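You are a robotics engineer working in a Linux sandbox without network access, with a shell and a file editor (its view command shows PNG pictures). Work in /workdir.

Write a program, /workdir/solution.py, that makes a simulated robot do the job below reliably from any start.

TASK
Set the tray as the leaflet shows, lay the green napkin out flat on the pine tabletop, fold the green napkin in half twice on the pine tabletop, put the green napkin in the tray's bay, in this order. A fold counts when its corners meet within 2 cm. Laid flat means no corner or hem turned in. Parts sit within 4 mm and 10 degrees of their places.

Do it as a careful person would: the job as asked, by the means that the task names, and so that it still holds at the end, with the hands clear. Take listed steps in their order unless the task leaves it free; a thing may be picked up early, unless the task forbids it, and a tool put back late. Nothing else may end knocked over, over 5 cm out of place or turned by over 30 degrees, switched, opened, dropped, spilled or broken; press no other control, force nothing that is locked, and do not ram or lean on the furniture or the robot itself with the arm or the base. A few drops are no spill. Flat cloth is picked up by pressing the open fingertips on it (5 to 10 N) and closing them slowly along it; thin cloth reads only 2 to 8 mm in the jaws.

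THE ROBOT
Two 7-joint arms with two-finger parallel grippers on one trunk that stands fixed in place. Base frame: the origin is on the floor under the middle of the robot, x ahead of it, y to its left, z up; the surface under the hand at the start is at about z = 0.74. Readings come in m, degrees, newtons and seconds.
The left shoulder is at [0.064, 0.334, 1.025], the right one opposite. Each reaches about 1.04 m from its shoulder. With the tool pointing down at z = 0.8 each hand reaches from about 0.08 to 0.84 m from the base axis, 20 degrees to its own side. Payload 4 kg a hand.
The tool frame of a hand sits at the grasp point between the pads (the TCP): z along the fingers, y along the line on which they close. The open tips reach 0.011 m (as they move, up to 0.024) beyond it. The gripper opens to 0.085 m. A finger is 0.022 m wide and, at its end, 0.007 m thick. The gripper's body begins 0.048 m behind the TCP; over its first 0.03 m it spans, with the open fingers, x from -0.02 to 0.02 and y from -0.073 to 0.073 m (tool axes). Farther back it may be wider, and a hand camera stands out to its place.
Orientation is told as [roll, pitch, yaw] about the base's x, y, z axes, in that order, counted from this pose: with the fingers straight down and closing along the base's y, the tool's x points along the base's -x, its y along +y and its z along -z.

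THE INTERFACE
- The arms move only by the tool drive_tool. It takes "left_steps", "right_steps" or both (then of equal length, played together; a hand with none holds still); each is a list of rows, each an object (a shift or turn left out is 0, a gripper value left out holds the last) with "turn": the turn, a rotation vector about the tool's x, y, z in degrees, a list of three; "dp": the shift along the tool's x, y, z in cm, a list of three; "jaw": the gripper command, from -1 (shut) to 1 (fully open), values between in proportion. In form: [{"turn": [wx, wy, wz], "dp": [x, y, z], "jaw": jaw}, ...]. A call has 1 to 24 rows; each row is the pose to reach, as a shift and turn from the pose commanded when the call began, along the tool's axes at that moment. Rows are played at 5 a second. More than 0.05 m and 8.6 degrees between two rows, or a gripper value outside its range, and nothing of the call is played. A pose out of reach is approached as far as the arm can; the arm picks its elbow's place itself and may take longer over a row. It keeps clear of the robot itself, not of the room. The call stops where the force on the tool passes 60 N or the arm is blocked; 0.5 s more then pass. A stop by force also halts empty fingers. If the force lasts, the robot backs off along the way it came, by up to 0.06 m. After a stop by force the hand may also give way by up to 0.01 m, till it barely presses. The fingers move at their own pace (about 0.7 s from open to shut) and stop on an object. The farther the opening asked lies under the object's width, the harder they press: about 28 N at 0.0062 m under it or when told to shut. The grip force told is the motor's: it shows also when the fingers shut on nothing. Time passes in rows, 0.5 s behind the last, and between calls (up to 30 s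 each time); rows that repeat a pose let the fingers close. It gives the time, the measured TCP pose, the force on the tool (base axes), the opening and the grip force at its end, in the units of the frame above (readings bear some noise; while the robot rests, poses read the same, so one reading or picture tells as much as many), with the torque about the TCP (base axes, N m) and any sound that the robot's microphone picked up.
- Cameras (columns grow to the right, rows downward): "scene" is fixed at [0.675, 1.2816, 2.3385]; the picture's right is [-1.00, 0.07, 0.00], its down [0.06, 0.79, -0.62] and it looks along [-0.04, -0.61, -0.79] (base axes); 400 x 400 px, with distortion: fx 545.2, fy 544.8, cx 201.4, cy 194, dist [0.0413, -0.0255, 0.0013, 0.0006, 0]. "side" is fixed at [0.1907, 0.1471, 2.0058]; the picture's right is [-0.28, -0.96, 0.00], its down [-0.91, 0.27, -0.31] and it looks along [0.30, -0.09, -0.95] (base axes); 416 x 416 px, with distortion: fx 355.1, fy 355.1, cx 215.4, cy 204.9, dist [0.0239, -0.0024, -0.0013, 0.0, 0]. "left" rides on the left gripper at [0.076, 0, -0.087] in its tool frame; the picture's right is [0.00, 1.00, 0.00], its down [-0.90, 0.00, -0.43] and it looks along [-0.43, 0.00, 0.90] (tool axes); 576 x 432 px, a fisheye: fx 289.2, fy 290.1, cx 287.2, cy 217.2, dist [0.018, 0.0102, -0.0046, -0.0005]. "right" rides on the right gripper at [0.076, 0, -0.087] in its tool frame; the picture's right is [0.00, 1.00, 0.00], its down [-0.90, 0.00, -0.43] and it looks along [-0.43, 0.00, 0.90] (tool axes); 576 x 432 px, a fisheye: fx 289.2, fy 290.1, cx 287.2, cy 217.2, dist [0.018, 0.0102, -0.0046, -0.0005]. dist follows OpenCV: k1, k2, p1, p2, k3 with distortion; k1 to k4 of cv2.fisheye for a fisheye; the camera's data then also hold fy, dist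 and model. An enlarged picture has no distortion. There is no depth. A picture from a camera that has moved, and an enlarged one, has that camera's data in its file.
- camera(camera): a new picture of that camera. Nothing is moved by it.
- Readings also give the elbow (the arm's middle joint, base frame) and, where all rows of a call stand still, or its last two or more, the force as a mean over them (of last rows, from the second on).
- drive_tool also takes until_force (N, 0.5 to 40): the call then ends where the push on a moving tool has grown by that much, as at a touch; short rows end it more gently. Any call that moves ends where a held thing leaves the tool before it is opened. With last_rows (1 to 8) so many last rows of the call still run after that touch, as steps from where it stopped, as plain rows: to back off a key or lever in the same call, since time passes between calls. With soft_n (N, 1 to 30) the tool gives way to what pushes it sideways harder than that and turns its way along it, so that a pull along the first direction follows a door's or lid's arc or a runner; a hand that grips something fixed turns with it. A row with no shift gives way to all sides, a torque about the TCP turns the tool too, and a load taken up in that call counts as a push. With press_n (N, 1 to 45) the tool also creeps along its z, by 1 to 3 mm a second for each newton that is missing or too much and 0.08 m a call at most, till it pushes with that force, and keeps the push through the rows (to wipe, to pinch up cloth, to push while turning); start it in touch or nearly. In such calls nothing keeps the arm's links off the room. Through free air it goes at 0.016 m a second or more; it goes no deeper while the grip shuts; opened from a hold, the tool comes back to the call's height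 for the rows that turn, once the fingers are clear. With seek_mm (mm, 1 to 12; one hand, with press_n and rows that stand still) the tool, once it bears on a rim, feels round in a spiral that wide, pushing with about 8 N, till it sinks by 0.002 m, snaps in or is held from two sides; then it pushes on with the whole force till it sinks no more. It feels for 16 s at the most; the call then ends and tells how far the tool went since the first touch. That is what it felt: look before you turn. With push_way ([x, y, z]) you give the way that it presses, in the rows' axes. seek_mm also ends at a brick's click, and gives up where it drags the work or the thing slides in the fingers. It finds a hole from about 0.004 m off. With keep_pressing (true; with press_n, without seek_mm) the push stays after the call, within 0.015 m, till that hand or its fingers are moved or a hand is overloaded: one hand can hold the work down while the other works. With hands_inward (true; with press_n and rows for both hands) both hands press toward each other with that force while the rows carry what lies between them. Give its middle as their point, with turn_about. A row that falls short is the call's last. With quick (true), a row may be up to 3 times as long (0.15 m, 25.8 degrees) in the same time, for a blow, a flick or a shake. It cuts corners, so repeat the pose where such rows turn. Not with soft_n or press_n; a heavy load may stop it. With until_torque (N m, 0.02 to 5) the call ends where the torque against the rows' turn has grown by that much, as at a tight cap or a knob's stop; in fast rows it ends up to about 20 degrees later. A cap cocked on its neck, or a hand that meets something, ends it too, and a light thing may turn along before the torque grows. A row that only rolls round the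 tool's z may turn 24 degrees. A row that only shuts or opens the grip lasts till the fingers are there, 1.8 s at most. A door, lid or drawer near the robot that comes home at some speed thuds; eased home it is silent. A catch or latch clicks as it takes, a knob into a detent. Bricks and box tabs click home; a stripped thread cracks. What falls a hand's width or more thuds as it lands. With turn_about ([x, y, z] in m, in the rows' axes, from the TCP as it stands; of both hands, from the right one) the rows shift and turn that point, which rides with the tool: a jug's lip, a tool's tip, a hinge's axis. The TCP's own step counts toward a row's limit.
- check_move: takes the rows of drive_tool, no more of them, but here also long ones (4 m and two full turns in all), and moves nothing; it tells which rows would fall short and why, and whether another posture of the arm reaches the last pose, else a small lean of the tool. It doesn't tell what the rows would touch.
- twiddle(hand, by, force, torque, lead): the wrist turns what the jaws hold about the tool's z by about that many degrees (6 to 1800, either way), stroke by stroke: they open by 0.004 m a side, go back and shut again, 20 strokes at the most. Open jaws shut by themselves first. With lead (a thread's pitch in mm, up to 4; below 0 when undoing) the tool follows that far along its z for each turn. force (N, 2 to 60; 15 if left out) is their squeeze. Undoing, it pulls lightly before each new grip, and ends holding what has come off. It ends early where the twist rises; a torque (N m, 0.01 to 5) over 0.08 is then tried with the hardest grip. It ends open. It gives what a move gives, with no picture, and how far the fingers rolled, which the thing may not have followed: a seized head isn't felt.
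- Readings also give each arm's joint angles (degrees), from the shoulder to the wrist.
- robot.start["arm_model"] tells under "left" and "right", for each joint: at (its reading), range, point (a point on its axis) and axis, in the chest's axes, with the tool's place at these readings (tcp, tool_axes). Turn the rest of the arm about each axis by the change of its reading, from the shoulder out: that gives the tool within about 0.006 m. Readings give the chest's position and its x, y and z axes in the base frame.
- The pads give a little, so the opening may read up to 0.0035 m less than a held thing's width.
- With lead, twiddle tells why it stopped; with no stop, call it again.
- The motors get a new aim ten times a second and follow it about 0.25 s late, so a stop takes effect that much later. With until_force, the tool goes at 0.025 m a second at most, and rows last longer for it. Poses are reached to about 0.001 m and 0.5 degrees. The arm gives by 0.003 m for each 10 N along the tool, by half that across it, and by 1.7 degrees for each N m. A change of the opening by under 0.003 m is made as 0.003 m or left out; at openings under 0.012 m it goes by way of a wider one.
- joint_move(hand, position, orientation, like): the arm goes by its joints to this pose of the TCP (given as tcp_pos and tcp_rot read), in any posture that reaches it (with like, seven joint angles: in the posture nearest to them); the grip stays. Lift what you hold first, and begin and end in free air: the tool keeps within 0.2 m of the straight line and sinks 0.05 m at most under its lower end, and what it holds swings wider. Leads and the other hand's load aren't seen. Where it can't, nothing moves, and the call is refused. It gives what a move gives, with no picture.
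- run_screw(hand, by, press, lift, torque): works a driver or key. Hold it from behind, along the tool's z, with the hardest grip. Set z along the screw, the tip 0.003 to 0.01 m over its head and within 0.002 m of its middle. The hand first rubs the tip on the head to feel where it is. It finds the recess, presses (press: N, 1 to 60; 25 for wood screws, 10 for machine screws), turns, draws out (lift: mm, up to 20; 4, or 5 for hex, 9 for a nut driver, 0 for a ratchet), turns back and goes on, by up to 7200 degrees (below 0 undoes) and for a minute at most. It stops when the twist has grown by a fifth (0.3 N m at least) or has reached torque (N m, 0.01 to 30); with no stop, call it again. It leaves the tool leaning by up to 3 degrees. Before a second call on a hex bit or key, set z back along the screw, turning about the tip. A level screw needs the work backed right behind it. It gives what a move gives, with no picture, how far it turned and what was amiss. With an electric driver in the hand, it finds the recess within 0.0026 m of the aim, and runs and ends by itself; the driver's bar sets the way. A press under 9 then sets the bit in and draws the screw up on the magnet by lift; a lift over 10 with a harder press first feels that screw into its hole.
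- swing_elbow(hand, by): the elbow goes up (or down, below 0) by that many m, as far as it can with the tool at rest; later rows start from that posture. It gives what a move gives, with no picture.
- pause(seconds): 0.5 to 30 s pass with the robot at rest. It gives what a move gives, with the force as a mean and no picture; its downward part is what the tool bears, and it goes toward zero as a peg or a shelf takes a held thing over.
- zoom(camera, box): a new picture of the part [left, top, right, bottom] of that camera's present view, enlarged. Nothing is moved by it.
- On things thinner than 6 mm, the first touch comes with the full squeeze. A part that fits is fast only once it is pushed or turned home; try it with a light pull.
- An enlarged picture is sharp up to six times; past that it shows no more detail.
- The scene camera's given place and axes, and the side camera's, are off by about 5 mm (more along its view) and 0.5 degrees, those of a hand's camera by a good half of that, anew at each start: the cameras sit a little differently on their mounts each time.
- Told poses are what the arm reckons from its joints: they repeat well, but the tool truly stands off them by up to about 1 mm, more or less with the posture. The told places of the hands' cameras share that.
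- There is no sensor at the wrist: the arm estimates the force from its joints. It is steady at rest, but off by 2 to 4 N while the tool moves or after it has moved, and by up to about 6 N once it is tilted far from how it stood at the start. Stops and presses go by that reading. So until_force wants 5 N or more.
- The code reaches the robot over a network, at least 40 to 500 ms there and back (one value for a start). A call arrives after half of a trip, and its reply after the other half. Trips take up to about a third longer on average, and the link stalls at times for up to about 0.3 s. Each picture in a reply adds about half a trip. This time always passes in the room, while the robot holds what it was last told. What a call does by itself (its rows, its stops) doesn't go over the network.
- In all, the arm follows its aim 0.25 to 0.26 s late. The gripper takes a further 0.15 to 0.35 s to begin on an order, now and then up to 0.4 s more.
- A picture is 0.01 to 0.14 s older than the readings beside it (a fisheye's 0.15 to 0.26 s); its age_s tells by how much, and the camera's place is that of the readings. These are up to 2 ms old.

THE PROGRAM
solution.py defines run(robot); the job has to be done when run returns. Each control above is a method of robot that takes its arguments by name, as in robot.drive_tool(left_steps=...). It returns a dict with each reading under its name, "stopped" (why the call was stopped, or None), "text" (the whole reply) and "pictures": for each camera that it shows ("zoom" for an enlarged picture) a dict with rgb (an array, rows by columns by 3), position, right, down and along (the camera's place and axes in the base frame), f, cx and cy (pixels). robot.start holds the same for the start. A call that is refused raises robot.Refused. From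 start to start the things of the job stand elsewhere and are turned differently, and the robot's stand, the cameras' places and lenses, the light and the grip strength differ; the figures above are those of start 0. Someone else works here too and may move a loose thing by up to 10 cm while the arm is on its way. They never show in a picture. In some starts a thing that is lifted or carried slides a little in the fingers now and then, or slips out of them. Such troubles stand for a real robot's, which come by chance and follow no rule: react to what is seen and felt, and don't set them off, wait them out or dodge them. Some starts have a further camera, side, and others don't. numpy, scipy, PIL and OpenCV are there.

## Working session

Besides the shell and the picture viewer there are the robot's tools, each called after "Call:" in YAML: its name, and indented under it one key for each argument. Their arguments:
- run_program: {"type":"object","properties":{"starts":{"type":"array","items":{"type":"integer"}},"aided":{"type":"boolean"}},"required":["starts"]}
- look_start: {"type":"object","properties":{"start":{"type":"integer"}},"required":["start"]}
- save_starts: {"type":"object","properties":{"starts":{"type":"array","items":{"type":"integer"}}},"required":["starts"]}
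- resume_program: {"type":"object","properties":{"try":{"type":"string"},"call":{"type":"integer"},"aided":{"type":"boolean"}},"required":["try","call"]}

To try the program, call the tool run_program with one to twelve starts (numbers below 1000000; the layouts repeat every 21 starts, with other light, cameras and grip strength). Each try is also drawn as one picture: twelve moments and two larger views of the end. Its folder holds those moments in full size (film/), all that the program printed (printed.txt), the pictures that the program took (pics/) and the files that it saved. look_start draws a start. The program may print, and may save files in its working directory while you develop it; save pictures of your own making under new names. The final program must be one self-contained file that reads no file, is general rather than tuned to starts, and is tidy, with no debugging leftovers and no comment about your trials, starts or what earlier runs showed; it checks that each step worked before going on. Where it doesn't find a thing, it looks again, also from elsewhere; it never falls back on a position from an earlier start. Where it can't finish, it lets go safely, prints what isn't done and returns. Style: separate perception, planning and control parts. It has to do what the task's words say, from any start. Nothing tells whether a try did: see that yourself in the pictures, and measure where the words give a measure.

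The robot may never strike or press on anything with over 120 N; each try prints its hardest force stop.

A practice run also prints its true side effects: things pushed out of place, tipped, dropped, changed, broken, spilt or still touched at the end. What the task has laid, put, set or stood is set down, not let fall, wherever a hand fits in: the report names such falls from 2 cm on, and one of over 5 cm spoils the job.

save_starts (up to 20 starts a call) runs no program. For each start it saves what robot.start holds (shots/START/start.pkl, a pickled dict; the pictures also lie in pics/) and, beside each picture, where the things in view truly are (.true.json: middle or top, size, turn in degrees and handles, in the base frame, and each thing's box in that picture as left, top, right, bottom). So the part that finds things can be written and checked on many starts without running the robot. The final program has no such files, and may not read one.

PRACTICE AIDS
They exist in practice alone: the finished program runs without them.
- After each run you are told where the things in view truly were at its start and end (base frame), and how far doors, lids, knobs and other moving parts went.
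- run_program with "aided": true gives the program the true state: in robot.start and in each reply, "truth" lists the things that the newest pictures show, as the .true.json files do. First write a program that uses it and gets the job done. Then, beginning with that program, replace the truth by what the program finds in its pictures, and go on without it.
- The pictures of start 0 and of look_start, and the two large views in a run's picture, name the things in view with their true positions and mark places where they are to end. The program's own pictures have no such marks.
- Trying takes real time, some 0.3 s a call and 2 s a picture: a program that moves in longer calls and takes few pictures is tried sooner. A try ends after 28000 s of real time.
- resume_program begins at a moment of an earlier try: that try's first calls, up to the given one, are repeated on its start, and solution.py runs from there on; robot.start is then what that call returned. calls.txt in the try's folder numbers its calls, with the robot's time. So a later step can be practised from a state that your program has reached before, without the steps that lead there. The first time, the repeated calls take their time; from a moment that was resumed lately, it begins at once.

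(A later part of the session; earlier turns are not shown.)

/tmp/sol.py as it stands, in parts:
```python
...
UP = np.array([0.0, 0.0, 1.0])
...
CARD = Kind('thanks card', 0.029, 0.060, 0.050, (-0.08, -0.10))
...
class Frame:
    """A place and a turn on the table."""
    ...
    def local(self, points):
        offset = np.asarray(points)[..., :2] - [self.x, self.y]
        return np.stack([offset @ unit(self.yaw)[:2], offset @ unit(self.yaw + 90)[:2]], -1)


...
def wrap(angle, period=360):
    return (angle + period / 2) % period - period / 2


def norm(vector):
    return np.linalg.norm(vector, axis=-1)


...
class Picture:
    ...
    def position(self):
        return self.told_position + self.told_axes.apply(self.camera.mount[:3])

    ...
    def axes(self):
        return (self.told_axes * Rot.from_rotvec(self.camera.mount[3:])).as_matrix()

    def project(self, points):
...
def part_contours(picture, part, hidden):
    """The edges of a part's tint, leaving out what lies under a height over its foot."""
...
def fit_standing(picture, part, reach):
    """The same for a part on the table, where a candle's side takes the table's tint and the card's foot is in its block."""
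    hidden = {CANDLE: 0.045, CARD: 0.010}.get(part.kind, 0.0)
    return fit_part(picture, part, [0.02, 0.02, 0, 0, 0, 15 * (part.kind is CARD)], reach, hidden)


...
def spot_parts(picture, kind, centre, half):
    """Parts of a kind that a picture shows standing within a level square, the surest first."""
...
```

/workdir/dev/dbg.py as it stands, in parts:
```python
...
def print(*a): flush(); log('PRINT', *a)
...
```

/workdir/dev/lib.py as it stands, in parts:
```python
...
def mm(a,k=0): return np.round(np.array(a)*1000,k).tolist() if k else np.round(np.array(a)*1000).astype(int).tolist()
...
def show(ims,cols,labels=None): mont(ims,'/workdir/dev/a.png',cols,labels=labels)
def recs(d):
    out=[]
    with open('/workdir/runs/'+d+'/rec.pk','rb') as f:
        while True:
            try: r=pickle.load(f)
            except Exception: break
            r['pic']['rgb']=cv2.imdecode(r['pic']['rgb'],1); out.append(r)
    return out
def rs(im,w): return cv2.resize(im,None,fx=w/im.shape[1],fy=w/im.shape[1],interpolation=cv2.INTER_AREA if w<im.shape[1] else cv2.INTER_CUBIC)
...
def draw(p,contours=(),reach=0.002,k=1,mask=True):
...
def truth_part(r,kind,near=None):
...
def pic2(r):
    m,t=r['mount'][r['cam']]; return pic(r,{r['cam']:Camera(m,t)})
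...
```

```bash
cd /workdir; cat src/r4_napkin.py src/r9_run.py; cat dev/dbg.py dev/cl.py dev/lib.py dev/t10.py dev/sum.sh dev/t8.py
```

```text
class NapkinJob:
    """Lays the napkin flat, folds it twice and puts it into the bay."""

    def __init__(self, bench):
        self.bench, self.arms = bench, bench.arms
        self.sheet = self.corners = self.grips = None

    @property
    def edge(self):
        return self.bench.near_edge

    def lay_flat(self):
        """Draws the napkin square onto a free part of the table, until all of it lies there flat.
        Cloth wrinkles ahead of the hands and is drawn smooth behind them, so they press near the hem that leads."""
        tray = self.bench.tray
        y = max(0.35 if self.edge < 0.34 else 0.30, tray.y + 0.42)
        self.survey(self.sheet.frame if self.sheet else Frame(self.edge + 0.19, tray.y + 0.36, 0), OPEN)
        for _ in range(6):
            now = self.sheet.frame
            on_table = self.sheet.outline[:, 0].min() > self.edge + 0.003
            if on_table and self.sheet.is_flat(OPEN) and abs(now.yaw) < 3 and abs(now.y - y) < 0.02:
                return
            forward = not on_table or now.x < self.edge + 0.2
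            goal = Frame(self.edge + (0.21 if forward else 0.185), y, 0)
            clear = Frame(max(now.x, goal.x), now.y + np.clip(goal.y - now.y, -0.02, 0.06), now.yaw)
            self.drag([now, clear, goal], np.clip(3 * (goal.x - now.x), -0.08, 0.08))
            self.survey(goal, OPEN)
        raise Trouble('the napkin does not lie flat')

    def first_fold(self):
        for _ in range(4):
            self.bring_to_edge(OPEN, 0.0135)
            if self.take_hem(None, HEM_GAP) and self.fold(0.006, first_landing):
                return self.check_fold(OPEN, HALVED[::-1])
            self.lay_flat()
        raise Trouble('the hands could not keep hold of the hem')

    def second_fold(self):
        """Turns the halved napkin so that its open side is on the left, and folds its near end over."""
        edge, now = self.edge, self.sheet.frame
        y = np.interp(edge, [0.27, 0.42], [0.42, 0.35])
        pivot = max(y - 0.08, self.bench.tray.y + 0.325)
        self.slide(now, [Frame(edge + 0.17, pivot, now.yaw), Frame(edge + 0.21, pivot, 30), Frame(edge + 0.22, pivot + 0.01, 60),
                         Frame(edge + 0.22, pivot + 0.025, 90), Frame(edge + 0.21, y, 90)], -90)
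        self.survey(Frame(edge + 0.21, y, 0), HALVED)
        for _ in range(4):
            self.bring_to_edge(HALVED, 0.0165)
            if self.take_hem(0.125, HEM_GAP) and self.fold(0.002, second_landing):
                return self.check_fold(HALVED, QUARTERED)
            self.survey(self.sheet.frame, HALVED)
        raise Trouble('the hands could not keep hold of the hem')

    def put_in_bay(self):
        """Turns the folded napkin so that its corners are near and left, takes it there and lays it into the bay."""
        now = self.sheet.frame
        turned = Frame(self.edge + 0.15, now.y, 90)
        self.slide(now, [replace(turned, yaw=now.yaw), turned], -45)
        self.survey(replace(turned, yaw=0), QUARTERED)
        self.look_at_tray()
        for _ in range(4):
            self.bring_to_edge(QUARTERED, 0.017)
            if self.take_hem(0.10, HEM_GAP + 0.01):
                carry, lay = bay_way(self.grips['left'][1] - 0.05, 0.10, self.edge, self.bench.tray)
                self.arms.move(carry, 0.0, step=0.025, hold=3)
                self.arms.move(lay, 0.0, step=0.016, hold=1)
                self.release(0.022)
                return self.check_bay()
            self.survey(self.sheet.frame, QUARTERED)
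        raise Trouble('the hands could not take the folded napkin')

    def stand_by(self):
        """Takes the right hand out of the left one's way."""
        now, aside = self.arms.pose('right'), pose([self.edge + 0.15, -0.10, 0.97], -60, (0, -15))
        if norm((now - aside)[:3]) > 0.01:
            if now[2] < 0.9:
                self.arms.shift(['right'], (0.92 - now[2]) * UP)
            self.arms.reseat('right', aside)
            self.arms.wait(['right'], 1, FULL_GAP)

    def survey(self, guess, size):
        """Looks at the napkin from above, again from elsewhere if it is not where or what it should be."""
        self.stand_by()
        self.sheet, height = None, 0.12 + max(size)
        for turn in (0, 90, -90, 0):
            middle = guess.point((0, 0), NAPKIN_Z)
            self.bench.view('left', guess.point(box(size / 2 + 0.01, [0]), TABLE_Z), height)
            sheet = find_napkin(self.arms.look('left'), middle, max(size) / 2 + 0.18, self.edge)
            if sheet and abs(2 * sheet.half - size).max() < 0.035 and norm(sheet.middle - middle) < 0.06:
                self.sheet = sheet
                return
            guess = sheet.frame if sheet else Frame(*(middle + 0.2 * unit(turn))[:2], 0)
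            height += 0.03
        raise Trouble('the napkin does not show in the shape that it should have')

    def press_along(self, way, gap):
        """Presses the open fingertips on the napkin at the first poses and takes it along through the others."""
        def raised(rise):
            return {hand: shifted(q, rise * UP) for hand, q in way[0].items()}

        arms = self.arms
        arms.move([raised(0.12), raised(0.05), raised(0.002)], gap)
        arms.wait(way[0], 3, press_n=6)
        level = [{hand: shifted(q, (arms.pose(hand) - q)[2] * UP) for hand, q in poses.items()} for poses in way[1:]]
        arms.move(level, gap, step=0.018, press_n=6)
        arms.shift(way[0], 0.05 * UP, gap=gap)

    def drag(self, frames, ahead):
        """Takes the open napkin through some places under both hands."""
        self.press_along(plan_drag(frames, ahead, self.bench.solids()), PAIR_GAP)

    def slide(self, start, frames, heading, spot=(0, 0)):
        """Takes the folded napkin through some places under the left hand."""
        self.press_along([{'left': press_pose(frame.point(spot, 0), frame.yaw + heading, SINGLE_GAP)} for frame in [start] + frames], SINGLE_GAP)

    def bring_to_edge(self, size, overhang):
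        """Slides the napkin until its near hem stands over the table's edge."""
        for _ in range(5):
            left, right = (self.sheet.corner(-1, side) for side in (1, -1))
            excess = self.edge - overhang - np.array([left[0], right[0]])
            if abs(excess[0]) < 0.004 and abs(excess[1]) < (0.004 if size is OPEN else 0.007):
                return
            hem = Frame(*(left + right)[:2] / 2, bearing(left - right) - 90)
            goal = Frame(self.edge - overhang, hem.y, 0)
            if size is OPEN:
                self.drag([hem, goal], 0.13)
            else:
                self.slide(hem, [replace(hem, yaw=0), goal], 0, (min(0.11, size[0] * 0.45), 0))
            self.survey(replace(goal, x=goal.x + size[0] / 2), size)
        raise Trouble("the napkin could not be brought to the table's edge")

    def holds(self):
        return all(self.arms.grips(hand) and self.arms.gap(hand) > 0.0005 for hand in HANDS)

    def take_hem(self, spacing, gap):
        """Shuts both hands on the hem where it stands over the edge. They back off again if a close look does not show
        its corners there, or if either hand misses it."""
        arms = self.arms
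        expected = {hand: self.sheet.corner(-1, SIDE[hand]) for hand in (HANDS[:1] if spacing else HANDS)}
        approach = hem_approach(hem_grips(expected, self.edge, spacing), self.edge)[:-1]
        arms.move({'left': approach[0]['left']}, gap)
        arms.reseat('right', approach[0]['right'])
        arms.move(approach[1:], gap, step=0.03, hold=1)
        self.corners = {hand: self.close_look(hand, corner, -1, 0.015) for hand, corner in expected.items()}
        if all(corner is not None for corner in self.corners.values()):
            self.grips = hem_grips(self.corners, self.edge, spacing)
            arms.move(hem_approach(self.grips, self.edge)[-2:], gap, step=0.012, hold=1)
            arms.shut(HANDS)
            if self.holds():
                return True
        self.back_off(approach, gap)
        return False

    def back_off(self, approach, gap):
        self.arms.wait(HANDS, 3, gap)
        self.arms.move(approach[::-1], gap, step=0.025)

    def close_look(self, hand, guess, ahead, leeway):
        """The napkin's near or far corner on a hand's side, as that hand's camera shows it close to a guess; or None."""
        sheet = find_napkin(self.arms.look(hand), np.r_[guess[:2], NAPKIN_Z], 0.09, self.edge)
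        if sheet and abs(sheet.frame.yaw) < 15 and norm((sheet.corner(ahead, SIDE[hand]) - guess)[:2]) < leeway:
            return sheet.corner(ahead, SIDE[hand])
        return None

    def fold(self, stretch, landing):
        """Lays the held hem over onto the far one; tells whether the hands had hold of it all the way."""
        grips = self.grips
        y, spacing = (grips['left'][1] + grips['right'][1]) / 2, grips['left'][1] - grips['right'][1] + stretch
        arc = fold_arc(y, spacing, self.edge)
        self.arms.move(arc, 0.0, step=0.02, hold=1)
        if not self.holds():
            self.arms.move(arc[-2::-1], 0.0, step=0.02)
            self.back_off(hem_approach(grips, self.edge)[:-1], HEM_GAP)
            return False
        targets = {hand: mirrored(grips[hand], corner, self.far_corner(hand, corner[1])) for hand, corner in self.corners.items()}
        self.arms.move(landing(targets, y, spacing, self.edge), 0.0, step=0.01, hold=1)
        self.release(0.018)
        return True

    def far_corner(self, hand, y):
        for _ in range(3):
            corner = self.close_look(hand, np.array([self.edge + 0.245, y, NAPKIN_Z]), 1, 0.05)
            if corner is not None:
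                return corner
            self.arms.shift(HANDS, [-0.015, 0, 0.01], gap=0.0, step=0.01, hold=1)
        raise Trouble("the napkin's far corner does not show")

    def release(self, gap):
        """Opens the fingers a little and draws them off the hem."""
        arms = self.arms
        arms.wait(HANDS, 4, gap)
        arms.move({hand: shifted(arms.pose(hand), -0.036 * tool_axes(arms.pose(hand))[:, 2]) for hand in HANDS}, gap, step=0.012)
        arms.shift(HANDS, 0.08 * UP, gap=gap, hold=1)

    def check_fold(self, before, after):
        self.survey(Frame(self.edge + 0.16, self.sheet.frame.y, 0), after)

    def look_at_tray(self):
        self.bench.view('right', self.bench.tray.point(box(TRAY_HALF, [0]), TRAY_TOP), 0.33)
        picture = self.arms.look('right')
        if not self.bench.check_tray(picture):
            picture = self.bench.locate_tray()
        self.stand_by()
        return picture

    def check_bay(self):
        self.arms.shift(HANDS, 0.06 * UP)
        self.arms.move({'left': REST['left']}, FULL_GAP)
        self.stand_by()
        picture, tray = self.look_at_tray(), self.bench.tray
        self.sheet = find_napkin(picture, tray.point(BAY_CENTRE, BAY_Z + 0.008), 0.2, 9)
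        if not self.sheet or (abs(tray.local(self.sheet.outline) - BAY_CENTRE) > BAY_HALF + 0.005).any():
            raise Trouble('the napkin does not lie within the bay')


def let_go(arms):
    """Lowers what a hand still holds until it bears, opens the fingers and raises the hands."""
    for hand in HANDS:
        try:
            if arms.grips(hand):
                arms.shift([hand], min(0, TABLE_Z + 0.02 - arms.pose(hand)[2]) * UP, step=0.005, until_force=6)
                arms.wait([hand], 4, arms.gap(hand) + 0.015)
            arms.shift([hand], max(0, TABLE_Z + 0.16 - arms.pose(hand)[2]) * UP, step=0.02)
        except Trouble as trouble:
            print(f'The {hand} hand could not be taken clear: {trouble}.')


def run(robot):
    arms = Arms(robot)
    bench = Bench(arms)
    napkin = NapkinJob(bench)
    steps = [('finding the things', bench.get_bearings), ('setting the tray', TrayJob(bench).run),
             ('laying the napkin flat', napkin.lay_flat), ('the first fold', napkin.first_fold),
             ('the second fold', napkin.second_fold), ('putting the napkin in the bay', napkin.put_in_bay)]
    for index, (_, step) in enumerate(steps):
        try:
            step()
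        except Trouble as trouble:
            let_go(arms)
            print(f'Stopped because {trouble}. Not done: {", ".join(name for name, _ in steps[index:])}.')
            return

# ---------------- development harness ----------------
import pickle, os, re, traceback, time
np.set_printoptions(precision=4, suppress=True, linewidth=200, legacy='1.25')
LOG = open('log.txt', 'a')
def log(*a): LOG.write(' '.join(str(x) for x in a)+'\n'); LOG.flush()
def mm(a, k=0): return np.round(np.array(a)*1000, k).tolist() if k else np.round(np.array(a)*1000).astype(int).tolist()
def startno():
    m = re.search(r'start(\d+)', os.getcwd()); return int(m.group(1)) if m else -1
class Spy:
    def __init__(s, robot): s.r = robot; s.tag = ''; s.truth = robot.start.get('truth', []); s.start = robot.start; s.Refused = robot.Refused; s.last = robot.start; s.f = open('rec.pk', 'wb'); s.n = 0; s.k = -1; s.arms = None; s.ymin = 0
    def __getattr__(s, name):
        def call(**kw):
            s.n += 1
            try: r = getattr(s.r, name)(**kw)
            except s.Refused as e: log('  REFUSED', s.n, s.tag, name, str(e)[:150]); raise
            if name in ('camera', 'zoom'):
                s.truth = r.get('truth', []); pic = dict(next(iter(r['pictures'].values()))); pic['rgb'] = cv2.imencode('.png', pic['rgb'])[1]; s.k += 1
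                pickle.dump(dict(tag=s.tag, cam=kw['camera'], pic=pic, truth=s.truth, n=s.n, st={k: v for k, v in s.last.items() if k not in ('pictures', 'truth')},
                                 mount={h: (c.mount.copy(), c.table_tint) for h, c in s.arms.camera.items()}), s.f); s.f.flush()
            else:
                s.last = r
                if r.get('stopped') and not kw.get('until_force') and not kw.get('press_n'): log('  stop', s.n, s.tag, r['stopped'][:70], *([np.round(r[h+'_joint angles']) for h in HANDS]+[r[h+'_elbow'] for h in HANDS]+[r[h+'_tcp_pos'] for h in HANDS] if 'held' not in r['stopped'] else []))
                s.ymin = min(s.ymin, r['right_elbow'][1])
                if name == 'swing_elbow': note('E%d' % (1000*norm(r[kw['hand']+'_elbow']-elbow_of(kw['hand'], s.arms.pose(kw['hand'])))))
            return r
        return call
    def things(s, name): return [o for o in s.truth if o['name'] == name]
def short(k): return k.name.split()[-2][:4]+k.name.split()[-1][:3]
def hook(cls, name, after=None, before=None, tag=None):
    f = getattr(cls, name)
    def g(self, *a, **k):
        old = SPY.tag
        if tag: SPY.tag = tag(self, *a) if callable(tag) else tag
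        b = before(self, *a) if before else None
        r = f(self, *a, **k)
        if after:
            try: after(self, r, b, *a)
            except Exception: log('hook', name, traceback.format_exc()[-200:])
        SPY.tag = old
        return r
    setattr(cls, name, g)
def tdiff(part):
    os_ = SPY.things(part.kind.name)
    if not os_: return None
    o = min(os_, key=lambda o: norm(np.array(o['centre'][:2])-part.foot[:2]))
    return mm(part.foot-np.r_[o['centre'][:2], o['foot_top_z'][0]])+([round(wrap(part.yaw-o['yaw']-90))] if part.kind is CARD or part.kind.grooves else [])+(['tilt', o['tilt']] if o['tilt'] > 2 else [])
LINE = []
def note(*a): LINE.append(' '.join(str(x) for x in a))
def flush(): log(*LINE); LINE.clear()
tj = lambda t: (lambda s, *a: t+' '+short(s.place.kind))
hook(Bench, 'get_bearings', lambda s, r, b: log('start', startno(), 'tray', mm([s.tray.x, s.tray.y]), round(s.tray.yaw, 1), 'leaf', mm(s.tray.local([s.leaflet.x, s.leaflet.y])), 'edges', mm([s.near_edge-s.tray.x, s.right_edge-s.tray.y]), *[mm(c.mount) for c in s.arms.camera.values()]), tag='cal')
hook(Bench, 'search', lambda s, r, b, k: note('search', ','.join(short(p.kind)[:5]+'%d' % (p.support*10) for p in s.loose)), tag='search')
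hook(Bench, 'check_tray', lambda s, r, b, p: note('T', mm(s.tray.point((.13, 0), 0)-b.point((.13, 0), 0), 1)[:2], round(s.tray.yaw, 1)) if r else note('NOTRAY'), lambda s, p: s.tray)
hook(TrayJob, 'fill', lambda s, r, b: (note('OK' if r else 'FAIL', 't%d' % SPY.last['time'], 'n%d' % SPY.n), flush()), lambda s: note(short(s.place.kind), 'k%d' % (SPY.k+1)))
hook(TrayJob, 'sight', lambda s, r, b, k: note('look', round(r.support, 2), tdiff(r)), tag=tj('look'))
hook(TrayJob, 'approach', lambda s, r, b, p: note('g%d/%d/%d' % (s.grasp.heading, s.grasp.pitch, s.grasp.turn), *(('pre', round(r.support, 2), mm(r.foot-p.foot)[:2]) if r else ('MOVED', tdiff(p)))), tag=tj('pre'))
hook(TrayJob, 'pick', lambda s, r, b, p: note('gap', s.arms.gap('right'), '' if r else 'MISS '+s.arms.stopped()[:60]), tag=tj('pick'))
hook(TrayJob, 'aim', lambda s, r, b, l: note('aim', mm(s.carried().foot-b.foot, 1)[:2], round(s.carried().yaw-b.yaw, 1), round(s.held.support, 2), tdiff(s.carried())), lambda s, l: s.carried(), tag=tj('aim'))
hook(TrayJob, 'touch', lambda s, r, b, *a: note('z%.1f' % (1000*(s.carried().foot[2]-s.place.floor))))
hook(TrayJob, 'verify', lambda s, r, b: note('set', tdiff(s.place.part(s.bench.tray))), tag=tj('set'))
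_fs = fit_seated
def fit_seated(picture, place, tray):
    p, ok = _fs(picture, place, tray); note('seen', round(p.support, 2), mm(p.foot-place.part(tray).foot)[:2], round(wrap(p.yaw-tray.yaw))); return p, ok
_ai = Arms.__init__
def _init(self, robot): _ai(self, robot); SPY.arms = self
Arms.__init__ = _init
_run = run
def print(*a): flush(); log('PRINT', *a)
def run(robot):
    global SPY
    SPY = Spy(robot)
    try: _run(SPY)
    except Exception: flush(); log(traceback.format_exc()[-600:])
    log('end t', SPY.last['time'], 'cpu', round(time.process_time()), 'elbow y', SPY.ymin)
def _lost(s, r, b, gap):
    if b is None: return
    SPY.tag = 'lost'; s.arms.look('right'); k = s.place.kind
    T = [o for o in SPY.r.camera(camera='scene').get('truth', []) if o['name'] == k.name]
    note('LOST at', mm(b-[s.bench.tray.x, s.bench.tray.y, TABLE_Z]), [(mm(np.array(o['centre'])-[s.bench.tray.x, s.bench.tray.y, TABLE_Z]), o['tilt']) for o in T])
hook(TrayJob, 'withdraw', _lost, lambda s, gap: s.carried().foot if gap == s.grasp.open_gap and s.held else None)

# ---- cloth harness ----
def tnap():
    o = SPY.things('green napkin'); return np.array(o[0]['own_corners']) if o else None
def spread(C): return mm(max(norm(a-b) for a in C for b in C))
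def peek(s, tag):
    old = SPY.tag; SPY.tag = tag; s.arms.look('left'); SPY.tag = old; return tnap()
def _surv(s, r, b, *a):
    h = s.sheet; C = tnap(); O = np.array([s.edge, 0, NAPKIN_Z])
    note('| S', mm([h.frame.x-s.edge, h.frame.y]), round(h.frame.yaw, 1), mm(2*h.half), 'rag', mm(h.ragged()), 'ov', mm([s.edge-h.corner(-1, k)[0] for k in (1, -1)]))
hook(NapkinJob, 'survey', _surv, tag='survey')
hook(NapkinJob, 'take_hem', lambda s, r, b, *a: note('hem', mm([s.arms.gap(h) for h in HANDS], 1), '' if r else 'MISS'), tag='hem')
def _far(s, r, b, hand, guess, ahead, leeway):
    C = tnap()
    if r is None: note('NOCORNER')
    else: note('cnr', mm(r[0]-s.edge), *[str(mm((r-c)[:2])).replace(' ', '') for c in (C if C is not None else []) if norm(c-r) < 0.03 and (C[:, 1].max()-C[:, 1].min() > 0.2)])
hook(NapkinJob, 'close_look', _far, tag=lambda s, h, g, a, l: 'near' if a > 0 else 'hem')
for nm in ('lay_flat', 'first_fold', 'second_fold', 'put_in_bay'):
    def _aft(s, r, b, nm=nm):
        C = tnap()
        if C is not None:
            if nm == 'first_fold': note('ERR1', mm(C[3]-C[0]), mm(C[2]-C[1]))
            if nm == 'second_fold': note('ERR2', spread(C), mm((C-C.mean(0))[:, :2]))
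            if nm == 'put_in_bay': note('END', spread(C), mm((C-C.mean(0))[:, :2]), mm(s.bench.tray.local(s.sheet.middle)-BAY_CENTRE), mm(2*s.sheet.half), SPY.things('green napkin')[0].get('top_z'))
        note('t%d' % SPY.last['time'], 'n%d' % SPY.n); flush()
    hook(NapkinJob, nm, _aft, lambda s, nm=nm: note(nm, 'k%d' % (SPY.k+1)), tag=nm)
import glob,json,pickle,sys,os
sys.path.insert(0,'/workdir/dev')
for _f in sorted(glob.glob('/workdir/src/[pq]*.py')): exec(compile(open(_f).read(),_f,'exec'))
from mont import mont
np.set_printoptions(precision=4, suppress=True, linewidth=200, legacy='1.25')
def loadpic(f):
    d=json.load(open(f[:-4]+'.json')); d['rgb']=cv2.imread(f)[:,:,::-1].copy(); return d
def mm(a,k=0): return np.round(np.array(a)*1000,k).tolist() if k else np.round(np.array(a)*1000).astype(int).tolist()
def bgr(im): return np.clip(im[...,::-1],0,255).astype(np.uint8).copy()
def show(ims,cols,labels=None): mont(ims,'/workdir/dev/a.png',cols,labels=labels)
def recs(d):
    out=[]
    with open('/workdir/runs/'+d+'/rec.pk','rb') as f:
        while True:
            try: r=pickle.load(f)
            except Exception: break
            r['pic']['rgb']=cv2.imdecode(r['pic']['rgb'],1); out.append(r)
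    return out
def rs(im,w): return cv2.resize(im,None,fx=w/im.shape[1],fy=w/im.shape[1],interpolation=cv2.INTER_AREA if w<im.shape[1] else cv2.INTER_CUBIC)
def pic(r,cams):
    p=Picture(r['pic'],cams[r['cam']],np.array(r['st'][r['cam']+'_tcp_pos']),r['st'][r['cam']+'_finger_gap']); p.rgb=r['pic']['rgb']; return p
def newcams(): return {h:Camera(np.zeros(6)) for h in HANDS}
def draw(p,contours=(),reach=0.002,k=1,mask=True):
    im=bgr(p.rgb)
    if mask: im[p.clear==0]=im[p.clear==0]*[1,1,0.6]+[40,0,0]
    im=cv2.resize(im,None,fx=k,fy=k,interpolation=cv2.INTER_CUBIC)
    for c in contours:
        o,f,s=c.trace(reach)
        for u,oo,ff,ss in zip(p.project(c.points),o,f,s):
            if ss: cv2.circle(im,tuple(np.round(((u+.5)*k-.5)*8).astype(int).tolist()),8,(0,255,0) if ff>.25 and abs(oo)<.0008 else (0,0,255),-1,cv2.LINE_AA,3)
    return im
def ttray(r):
    for o in r['truth']:
        if o['name']=="tray's bay": return Frame(o['top'][0]+.061,o['top'][1],0)
KINDS={k.name:k for k in (CUP,CANDLE,CARD,WHITE_PUMPKIN,ORANGE_PUMPKIN,SALT,PEPPER)}
ABB={k.name.split()[-2][:4]+k.name.split()[-1][:3]:k for k in KINDS.values()}
def calib(R):
    C=newcams(); ps=[pic(r,C) for r in R[:6]]; g,sup=fit_tray(ps,ttray(R[0]),0.008,C['right']); ps=[pic(r,C) for r in R[:6]+[r for r in R if r['tag'].startswith('aim')][:1]]; g,sup=fit_tray(ps,g,0.003,C['right']); return C,g
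def truth_part(r,kind,near=None):
    os_=[o for o in r['truth'] if o['name']==kind.name]
    if not os_: return None
    if near is None:
        d=r['pic']; A=np.c_[d['right'],d['down'],d['along']]
        def off(o): l=(np.array(o['centre'])-d['position'])@A; return norm(l[:2]/l[2]*d['f']+[d['cx']-288,d['cy']-288])+1000*l[2]
        o=min(os_,key=off)
    else: o=min(os_,key=lambda o:norm(np.array(o['centre'][:2])-near[:2]))
    return Part(kind,np.r_[o['centre'][:2],o['foot_top_z'][0]],yaw_axes(o['yaw']+90),o['tilt'])
STARTS=(0,2,5,8,11,12,13,16)
def pic2(r):
    m,t=r['mount'][r['cam']]; return pic(r,{r['cam']:Camera(m,t)})
def oldrecs(d):
    R=pickle.load(open(f'/workdir/runs/{d}/rec.pkl','rb')); C=newcams(); out=[]
    for tag,cam,pc,cor,st in sorted(R,key=lambda r:r[0][:4] not in ('flat','bay')):
        p=pic(dict(pic=pc,cam=cam,st=st),C); p.tag=tag; p.cam=cam; p.truth=cor; p.st=st; out.append(p)
    return out
from lib import *
ims=[];lab=[]
for a in sys.argv[1:]:
    d,ks=a.split(':'); R=recs(d)
    for k in map(int,ks.split(',')):
        r=R[k]; p=pic2(r); im=bgr(p.rgb)
        for o in r['truth']:
            if 'own_corners' in o:
                for u in p.project(np.array(o['own_corners'])): cv2.circle(im,tuple(np.round(u).astype(int).tolist()),3,(255,0,0))
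        ims.append(rs(im,480)); lab.append(f"{d[9:]} {k} {r['tag']}")
show(ims,4,lab)
#!/bin/bash
# sum.sh NNN : short summary of a batch
cd /workdir; for d in runs/$1_*; do f=$d/log.txt
echo "${d#runs/} L$(( ${d##*start} % 21 )) ok$(grep -c ' OK t' $f) $(grep -ho 'ERR1 [^t]*' $f | sed 's/, /,/g')$(grep -ho 'ERR2 [0-9]*' $f) $(grep -ho 'END [0-9]*' $f) S$(grep -o '| S' $f | wc -l) $(grep -h '^end' $f | cut -d' ' -f3)"
grep -h -o -E "^[a-z]+ k[0-9]+.*(MOVED|MISS|LOST).*|NOCORNER|NOTRAY|PRINT.*|.*Error.*|REFUSED.*|stop .*" $f | grep -v 'held thing left the tool; the comm$' | grep -v 'held thing left the tool; the comman$' | sed -E 's/ (search|look) .* g-?[0-9]+\// g../; s/, /,/g' | cut -c1-${2:-170} | sed 's/^/     /'
done
import sys,time; sys.path.insert(0,'/workdir/dev')
from lib import *
from collections import defaultdict
D=defaultdict(list); F=defaultdict(list)
ks=[ABB[k] for k in sys.argv[2].split(',')] if len(sys.argv)>2 else list(KINDS.values())[:-1]
for d in sum([sorted(glob.glob('/workdir/runs/'+g)) for g in sys.argv[1].split(',')],[]):
    d=os.path.basename(d); R=recs(d); C=calib(R)[0] if 'mount' not in R[0] else None
    for i,r in enumerate(R):
        st=r['tag'].split()[0]
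        if st not in ('search','look','pre'): continue
        p=pic(r,C) if C else pic2(r); v=p.axes@np.r_[(np.array([288,288])-p.centre)/p.focal,1]; c=p.position+v*(.77-p.position[2])/v[2]; c[2]=.74
        half={'search':.135,'look':.07,'pre':.03}[st]
        for k in ks:
            names=[k.name]+(['pepper shaker'] if k is SALT else []); tr=[o for o in r['truth'] if o['name'] in names]; hit=set()
            for f in spot_parts(p,k,c,half):
                e=[norm(np.array(o['centre'][:2])-f.foot[:2]) for o in tr]
                if e and min(e)<0.009: hit.add(np.argmin(e)); D[st,k.name].append((f.support,min(e)*1000))
                elif f.support>0.4:
                    o=min([o for o in r['truth'] if 'centre' in o],key=lambda o:norm(np.array(o['centre'][:2])-f.foot[:2]),default=None)
                    F[k.name].append((round(f.support,2),o['name'].split()[-1][:5] if o and norm(np.array(o['centre'][:2])-f.foot[:2])<.04 else (d[9:],i)))
            for j,o in enumerate(tr):
                if j not in hit and o['foot_top_z'][0]<.75 and abs(np.array(o['centre'][:2])-c[:2]).max()<half*.7: print('miss',d,i,r['tag'],o['name'])
for k,v in sorted(D.items()): v=np.array(v); print(k,len(v),np.percentile(v[:,0],[0,10,50]).round(2),np.percentile(v[:,1],[50,100]).round(1))
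for k,v in sorted(F.items()): print('FALSE',k,sorted(v,key=lambda a:-a[0])[:10])
```

```bash
cd /workdir; for s in 215 227 228 230; do echo == $s; cut -c1-260 runs/033_start$s/log.txt | tail -n 5; done; cat dev/v.py; cat dev/mont.py
```

```text
== 215
votican k18 look 1.0 [-1, -1, 0] E47 g30/-20/0 pre 1.0 [0, -1] gap 0.0357  E47 T [0.8, -0.7] 0.1 aim [0.5, -0.4] -0.0 1.0 [-1, -1, 1] z0.4 T [-0.9, 1.4] -0.1 seen 1.0 [1, 0] 0 set [-2, 0, 0] OK t154 n84
votican k22 look 1.0 [-2, -1, 0] g0/-20/0 pre 1.0 [-1, 0] gap 0.0357  T [-1.0, -0.1] 0.2 aim [0.1, -0.5] 0.0 0.98 [-2, -1, -1] z0.1 T [1.1, -0.9] 0.0 seen 0.81 [0, 0] 0 set [-1, -1, 0] OK t183 n103
thancar k26
PRINT Stopped because no thanks card was found standing on the table. Not done: setting the tray, laying the napkin flat, the first fold, the second fold, putting the napkin in the bay.
end t 220.4 cpu 26 elbow y -0.4588
== 227
votican k18 look 1.0 [-1, 1, 0] g80/-10/-50 pre 1.0 [0, -2] gap 0.0356  T [-0.1, 0.1] -0.0 aim [-0.6, 0.6] 0.0 1.0 [-2, -1, 0] z-0.1 T [0.1, 0.8] 0.0 seen 0.91 [1, 1] 0 set [-2, 0, 0] OK t157 n83
votican k22 look 1.0 [-1, 1, 0] g0/-20/0 pre 1.0 [0, 0] gap 0.036  T [-0.5, -0.4] -0.0 aim [-0.1, 0.4] -0.0 1.0 [-2, 1, 0] z-0.2 T [0.5, -0.5] 0.0 seen 0.78 [0, 0] 0 set [-1, 0, 0] OK t190 n102
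thancar k26
PRINT Stopped because the thanks card did not show in a close look. Not done: setting the tray, laying the napkin flat, the first fold, the second fold, putting the napkin in the bay.
end t 217.9 cpu 22 elbow y -0.4
== 228
votican k22 look 1.0 [-1, 0, 0] E53 g-60/-20/80 pre 1.0 [-1, 2] gap 0.036  T [-0.2, -0.7] -0.0 aim [-0.1, 0.1] 0.0 1.0 [-3, -1, 0] z0.1 T [-0.6, 1.1] -0.5 seen 0.91 [0, 0] 0 set [-2, 0, 0] OK t194 n93
votican k26 look 1.0 [-2, 0, 0] g0/-28/0 pre 1.0 [-1, 0] gap 0.0356  T [-0.5, -0.4] 0.3 aim [0.2, -0.2] -0.0 1.0 [-3, -1, 0] z-0.5 T [1.1, 0.2] -0.3 seen 0.73 [1, 0] 0 set [-2, 0, 0] OK t229 n112
thancar k30 search thanc10,pepps9,whitp9,oranp8,salts7 search thanc10,pepps9,whitp9,oranp8,salts7 search thanc10,pepps9,whitp9,oranp8,salts7
PRINT Stopped because the thanks card did not show in a close look. Not done: setting the tray, laying the napkin flat, the first fold, the second fold, putting the napkin in the bay.
end t 296.0 cpu 30 elbow y -0.431
== 230
votican k18 look 1.0 [-1, 0, 0] g0/0/0 pre 0.63 [0, -1] gap 0.0357  T [0.5, -0.3] -0.1 aim [-0.7, 1.0] -0.0 0.89 [-1, 0, 0] z-0.2 T [-0.1, 0.6] 0.1 seen 0.98 [1, 0] 0 set [-2, 1, 0] OK t157 n84
votican k22 look 0.99 [0, 0, 0] g0/0/0 pre 0.89 [0, 0] gap 0.0357  T [-0.0, 0.7] 0.1 aim [-0.2, 0.7] -0.0 0.92 [-1, 0, 0] z0.1 T [-0.1, -1.0] -0.1 seen 0.78 [1, 0] 0 set [-2, 1, 0] OK t189 n103
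thancar k26 search thanc9,salts9,whitp9,oranp8,pepps10 search thanc9,salts9,whitp9,oranp8,pepps10 search thanc9,salts8,whitp9,oranp8,pepps10
PRINT Stopped because the thanks card did not show in a close look. Not done: setting the tray, laying the napkin flat, the first fold, the second fold, putting the napkin in the bay.
end t 246.8 cpu 26 elbow y -0.352
import sys; sys.path.insert(0,'/workdir/dev')
from lib import *
# v.py runs(comma globs) tagprefixes(comma) cols size
ims=[];lab=[]
for d in sum([sorted(glob.glob('/workdir/runs/'+g)) for g in sys.argv[1].split(',')],[]):
    d=os.path.basename(d)
    for i,r in enumerate(recs(d)):
        if any((t.isdigit() and int(t)==i) or (not t.isdigit() and r['tag'].startswith(t)) for t in sys.argv[2].split(',')):
            ims.append(rs(bgr(r['pic']['rgb']),int(sys.argv[4]))); lab.append(d.split('start')[-1]+' %d '%i+r['tag'])
show(ims,int(sys.argv[3]),lab)
import sys, cv2, numpy as np, os
def mont(paths, out, cols, scale=1.0, labels=None):
    ims=[]
    for i,p in enumerate(paths):
        im=cv2.imread(p) if isinstance(p,str) else p
        if im is None: im=np.zeros((400,400,3),np.uint8)
        im=cv2.resize(im,None,fx=scale,fy=scale,interpolation=cv2.INTER_CUBIC if scale>1 else cv2.INTER_AREA)
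        cv2.putText(im,str(labels[i] if labels else i),(5,20),0,0.6,(0,255,255),2)
        ims.append(im)
    h=max(i.shape[0] for i in ims); w=max(i.shape[1] for i in ims)
    rows=(len(ims)+cols-1)//cols
    o=np.zeros((rows*h,cols*w,3),np.uint8)
    for k,im in enumerate(ims):
        o[k//cols*h:k//cols*h+im.shape[0],k%cols*w:k%cols*w+im.shape[1]]=im
    cv2.imwrite(out,o)
```

```bash
cd /workdir; cat > dev/t15.py <<'E'
from lib import *
ims=[];lab=[]
for d in sys.argv[1:]:
    R=recs(d)
    n=0
    for i,r in enumerate(R):
        if r['tag'] not in ('search','look thancar'): continue
        tp=truth_part(r,CARD)
        if tp is None: continue
        p=pic2(r); v=p.axes@np.r_[(np.array([288,288])-p.centre)/p.focal,1]; c=p.position+v*(.77-p.position[2])/v[2]; c[2]=.74
        if abs(tp.foot-c)[:2].max()>.14: continue
        f=spot_parts(p,CARD,np.r_[tp.foot[:2],.74],0.05)
        ft=fit_standing(p,tp,0.004)
        rel=Frame(*tp.foot[:2],tp.yaw).local(p.position)
        print(d,i,r['tag'],'cam',mm(rel),mm(p.position[2]-.74),[(round(x.support,2),mm(x.foot-tp.foot),round(wrap(x.yaw-tp.yaw,180))) for x in f],'fromtruth',round(ft.support,2))
        if n<3:
            im=draw(p,part_contours(p,ft,0.01),mask=False); u=p.project(tp.foot+.03*UP).astype(int); h=int(p.focal[0]*.06/norm(tp.foot-p.position))+10
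            im=cv2.getRectSubPix(im,(2*h,2*h),tuple(u.astype(float))); ims.append(rs(im,330)); lab.append(f'{d[9:]} {i}')
        n+=1
show(ims,4,lab)
E
cd dev; python t15.py 033_start215 033_start227 033_start228 033_start230
```

```text
033_start215 8 search cam [-236, 108] 405 [(1.0, [-1, 0, 0], -1), (0.34, [-29, -3, 0], 1), (0.19, [3, -22, 0], 53)] fromtruth 1.0
033_start215 9 search cam [-88, 7] 405 [(0.84, [-1, -1, 0], 0)] fromtruth 0.84
033_start215 27 search cam [-235, 108] 405 [(1.0, [0, 0, 0], -1), (0.33, [-28, -3, 0], 0), (0.16, [7, -19, 0], 48)] fromtruth 1.0
033_start215 28 search cam [-88, 7] 405 [(0.84, [-1, -1, 0], 0)] fromtruth 0.84
033_start227 8 search cam [-141, -124] 405 [(1.0, [-1, 2, 0], 1), (0.22, [64, -27, 0], -40), (0.13, [-19, -7, 0], 2), (0.12, [65, -1, 0], -57)] fromtruth 1.0
033_start227 9 search cam [24, -50] 404 [(1.0, [-2, 2, 0], 0), (0.21, [43, -19, 0], 86)] fromtruth 1.0
033_start227 26 look thancar cam [-57, -27] 235 [(0.84, [0, 2, 0], 0), (0.23, [42, -26, 0], -44), (0.14, [47, 3, 0], -66)] fromtruth 0.84
033_start227 27 look thancar cam [-94, -47] 404 [(0.85, [-1, 2, 0], 0), (0.23, [42, -28, 0], -59), (0.21, [39, 1, 0], -62), (0.19, [39, 1, 0], -62), (0.19, [39, 1, 0], -62)] fromtruth 0.85
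033_start227 28 look thancar cam [-56, -26] 234 [(0.81, [-1, 0, 0], 0), (0.24, [42, -26, 0], -43), (0.24, [77, -4, 0], -81)] fromtruth 0.81
033_start227 29 look thancar cam [-93, -46] 405 [(0.85, [-1, 2, 0], 0), (0.22, [43, -28, 0], -57), (0.18, [38, 0, 0], -60), (0.18, [38, 0, 0], -60), (0.18, [38, 0, 0], -60)] fromtruth 0.85
033_start227 30 look thancar cam [-56, -27] 234 [(0.83, [0, 2, 0], 0), (0.26, [53, -22, 0], -54), (0.09, [50, -4, 0], -51)] fromtruth 0.83
033_start227 31 look thancar cam [-91, -46] 404 [(0.86, [-1, 2, 0], 0), (0.18, [38, -1, 0], -59), (0.18, [38, -1, 0], -59), (0.18, [40, -25, 0], -71), (0.18, [39, 2, 0], -65), (0.18, [42, -27, 0], -65)] fromtruth 0.86
033_start227 32 look thancar cam [-56, -26] 235 [(0.81, [-1, 0, 0], 0), (0.24, [77, -4, 0], -81), (0.21, [44, -25, 0], -47)] fromtruth 0.81
033_start227 33 look thancar cam [-91, -47] 404 [(0.86, [-1, 2, 0], 0), (0.19, [40, 3, 0], -68), (0.19, [40, 3, 0], -68), (0.17, [42, -27, 0], -67), (0.12, [38, 2, 0], -62)] fromtruth 0.86
033_start228 8 search cam [-188, -31] 393 [(0.78, [-1, 1, 0], 0), (0.78, [-1, 1, 0], 0), (0.78, [-1, 1, 0], 0), (0.26, [-21, -7, 0], -1)] fromtruth 0.78
033_start228 9 search cam [-9, -37] 395 [(1.0, [-1, 1, 0], 0)] fromtruth 1.0
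033_start228 30 look thancar cam [-62, 0] 224 [(0.8, [-1, 1, 0], 0)] fromtruth 0.8
033_start228 31 look thancar cam [-101, 2] 394 [(0.83, [-1, 1, 0], 0), (0.83, [-1, 1, 0], 0), (0.83, [-1, 1, 0], 0), (0.83, [-1, 1, 0], 0), (0.83, [-1, 1, 0], 0), (0.83, [-1, 1, 0], 0)] fromtruth 0.83
033_start228 33 search cam [-189, -31] 394 [(0.78, [-1, 1, 0], 0), (0.78, [-1, 1, 0], 0), (0.78, [-1, 1, 0], 0), (0.25, [-21, -7, 0], -1)] fromtruth 0.78
033_start228 34 search cam [-9, -39] 395 [(1.0, [-1, 1, 0], 0)] fromtruth 1.0
033_start228 35 look thancar cam [-62, 1] 224 [(0.81, [-1, 1, 0], 0), (0.81, [-1, 1, 0], 0)] fromtruth 0.81
033_start228 36 look thancar cam [-102, 2] 394 [(0.83, [-1, 1, 0], 0), (0.83, [-1, 1, 0], 0), (0.83, [-1, 1, 0], 0)] fromtruth 0.83
033_start228 38 search cam [-188, -31] 395 [(0.78, [-1, 1, 0], 0), (0.24, [-21, -6, 0], -1)] fromtruth 0.78
033_start228 39 search cam [-9, -38] 395 [(1.0, [-1, 1, 0], 0)] fromtruth 1.0
033_start228 40 look thancar cam [-62, 1] 225 [(0.8, [-1, 1, 0], 0), (0.8, [-1, 1, 0], 0)] fromtruth 0.8
033_start228 41 look thancar cam [-101, 2] 394 [(0.82, [-1, 1, 0], 0), (0.82, [-1, 1, 0], 0), (0.82, [-1, 1, 0], 0)] fromtruth 0.82
033_start228 43 search cam [-189, -30] 394 [(0.78, [-1, 1, 0], 0), (0.78, [-1, 1, 0], 0), (0.78, [-1, 1, 0], 0), (0.25, [-21, -7, 0], -1)] fromtruth 0.78
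033_start228 44 search cam [-9, -36] 394 [(1.0, [-1, 1, 0], 0)] fromtruth 1.0
033_start228 45 look thancar cam [-62, 2] 225 [(0.8, [-1, 0, 0], 0), (0.8, [-1, 0, 0], 0)] fromtruth 0.8
033_start228 46 look thancar cam [-103, 1] 394 [(0.83, [-1, -1, 0], 0)] fromtruth 0.83
033_start230 8 search cam [-144, -34] 405 [(0.8, [0, 2, 0], 0), (0.11, [-17, -4, 0], -2)] fromtruth 0.8
033_start230 26 look thancar cam [-60, -4] 235 [(0.82, [0, 1, 0], 0)] fromtruth 0.82
033_start230 27 look thancar cam [-101, -3] 405 [(0.83, [0, -1, 0], 0)] fromtruth 0.83
033_start230 29 search cam [-144, -32] 404 [(0.8, [0, 2, 0], 0), (0.11, [-17, -4, 0], -2)] fromtruth 0.8
033_start230 31 look thancar cam [-61, -4] 235 [(0.81, [0, 1, 0], 0)] fromtruth 0.82
033_start230 32 look thancar cam [-100, -6] 405 [(0.83, [0, -1, 0], 0)] fromtruth 0.83
033_start230 34 search cam [-144, -33] 406 [(0.8, [0, 2, 0], 0), (0.08, [-17, -4, 0], -2)] fromtruth 0.8
033_start230 36 look thancar cam [-61, -3] 236 [(0.82, [0, 1, 0], 0)] fromtruth 0.82
033_start230 37 look thancar cam [-102, -4] 405 [(0.83, [0, 1, 0], 0)] fromtruth 0.83
033_start230 39 search cam [-144, -33] 405 [(0.8, [0, 2, 0], 0), (0.1, [-17, -4, 0], -2)] fromtruth 0.8
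033_start230 41 look thancar cam [-62, -4] 236 [(0.82, [0, 1, 0], 0)] fromtruth 0.82
033_start230 42 look thancar cam [-99, -5] 405 [(0.82, [0, -1, 0], 0)] fromtruth 0.82
```

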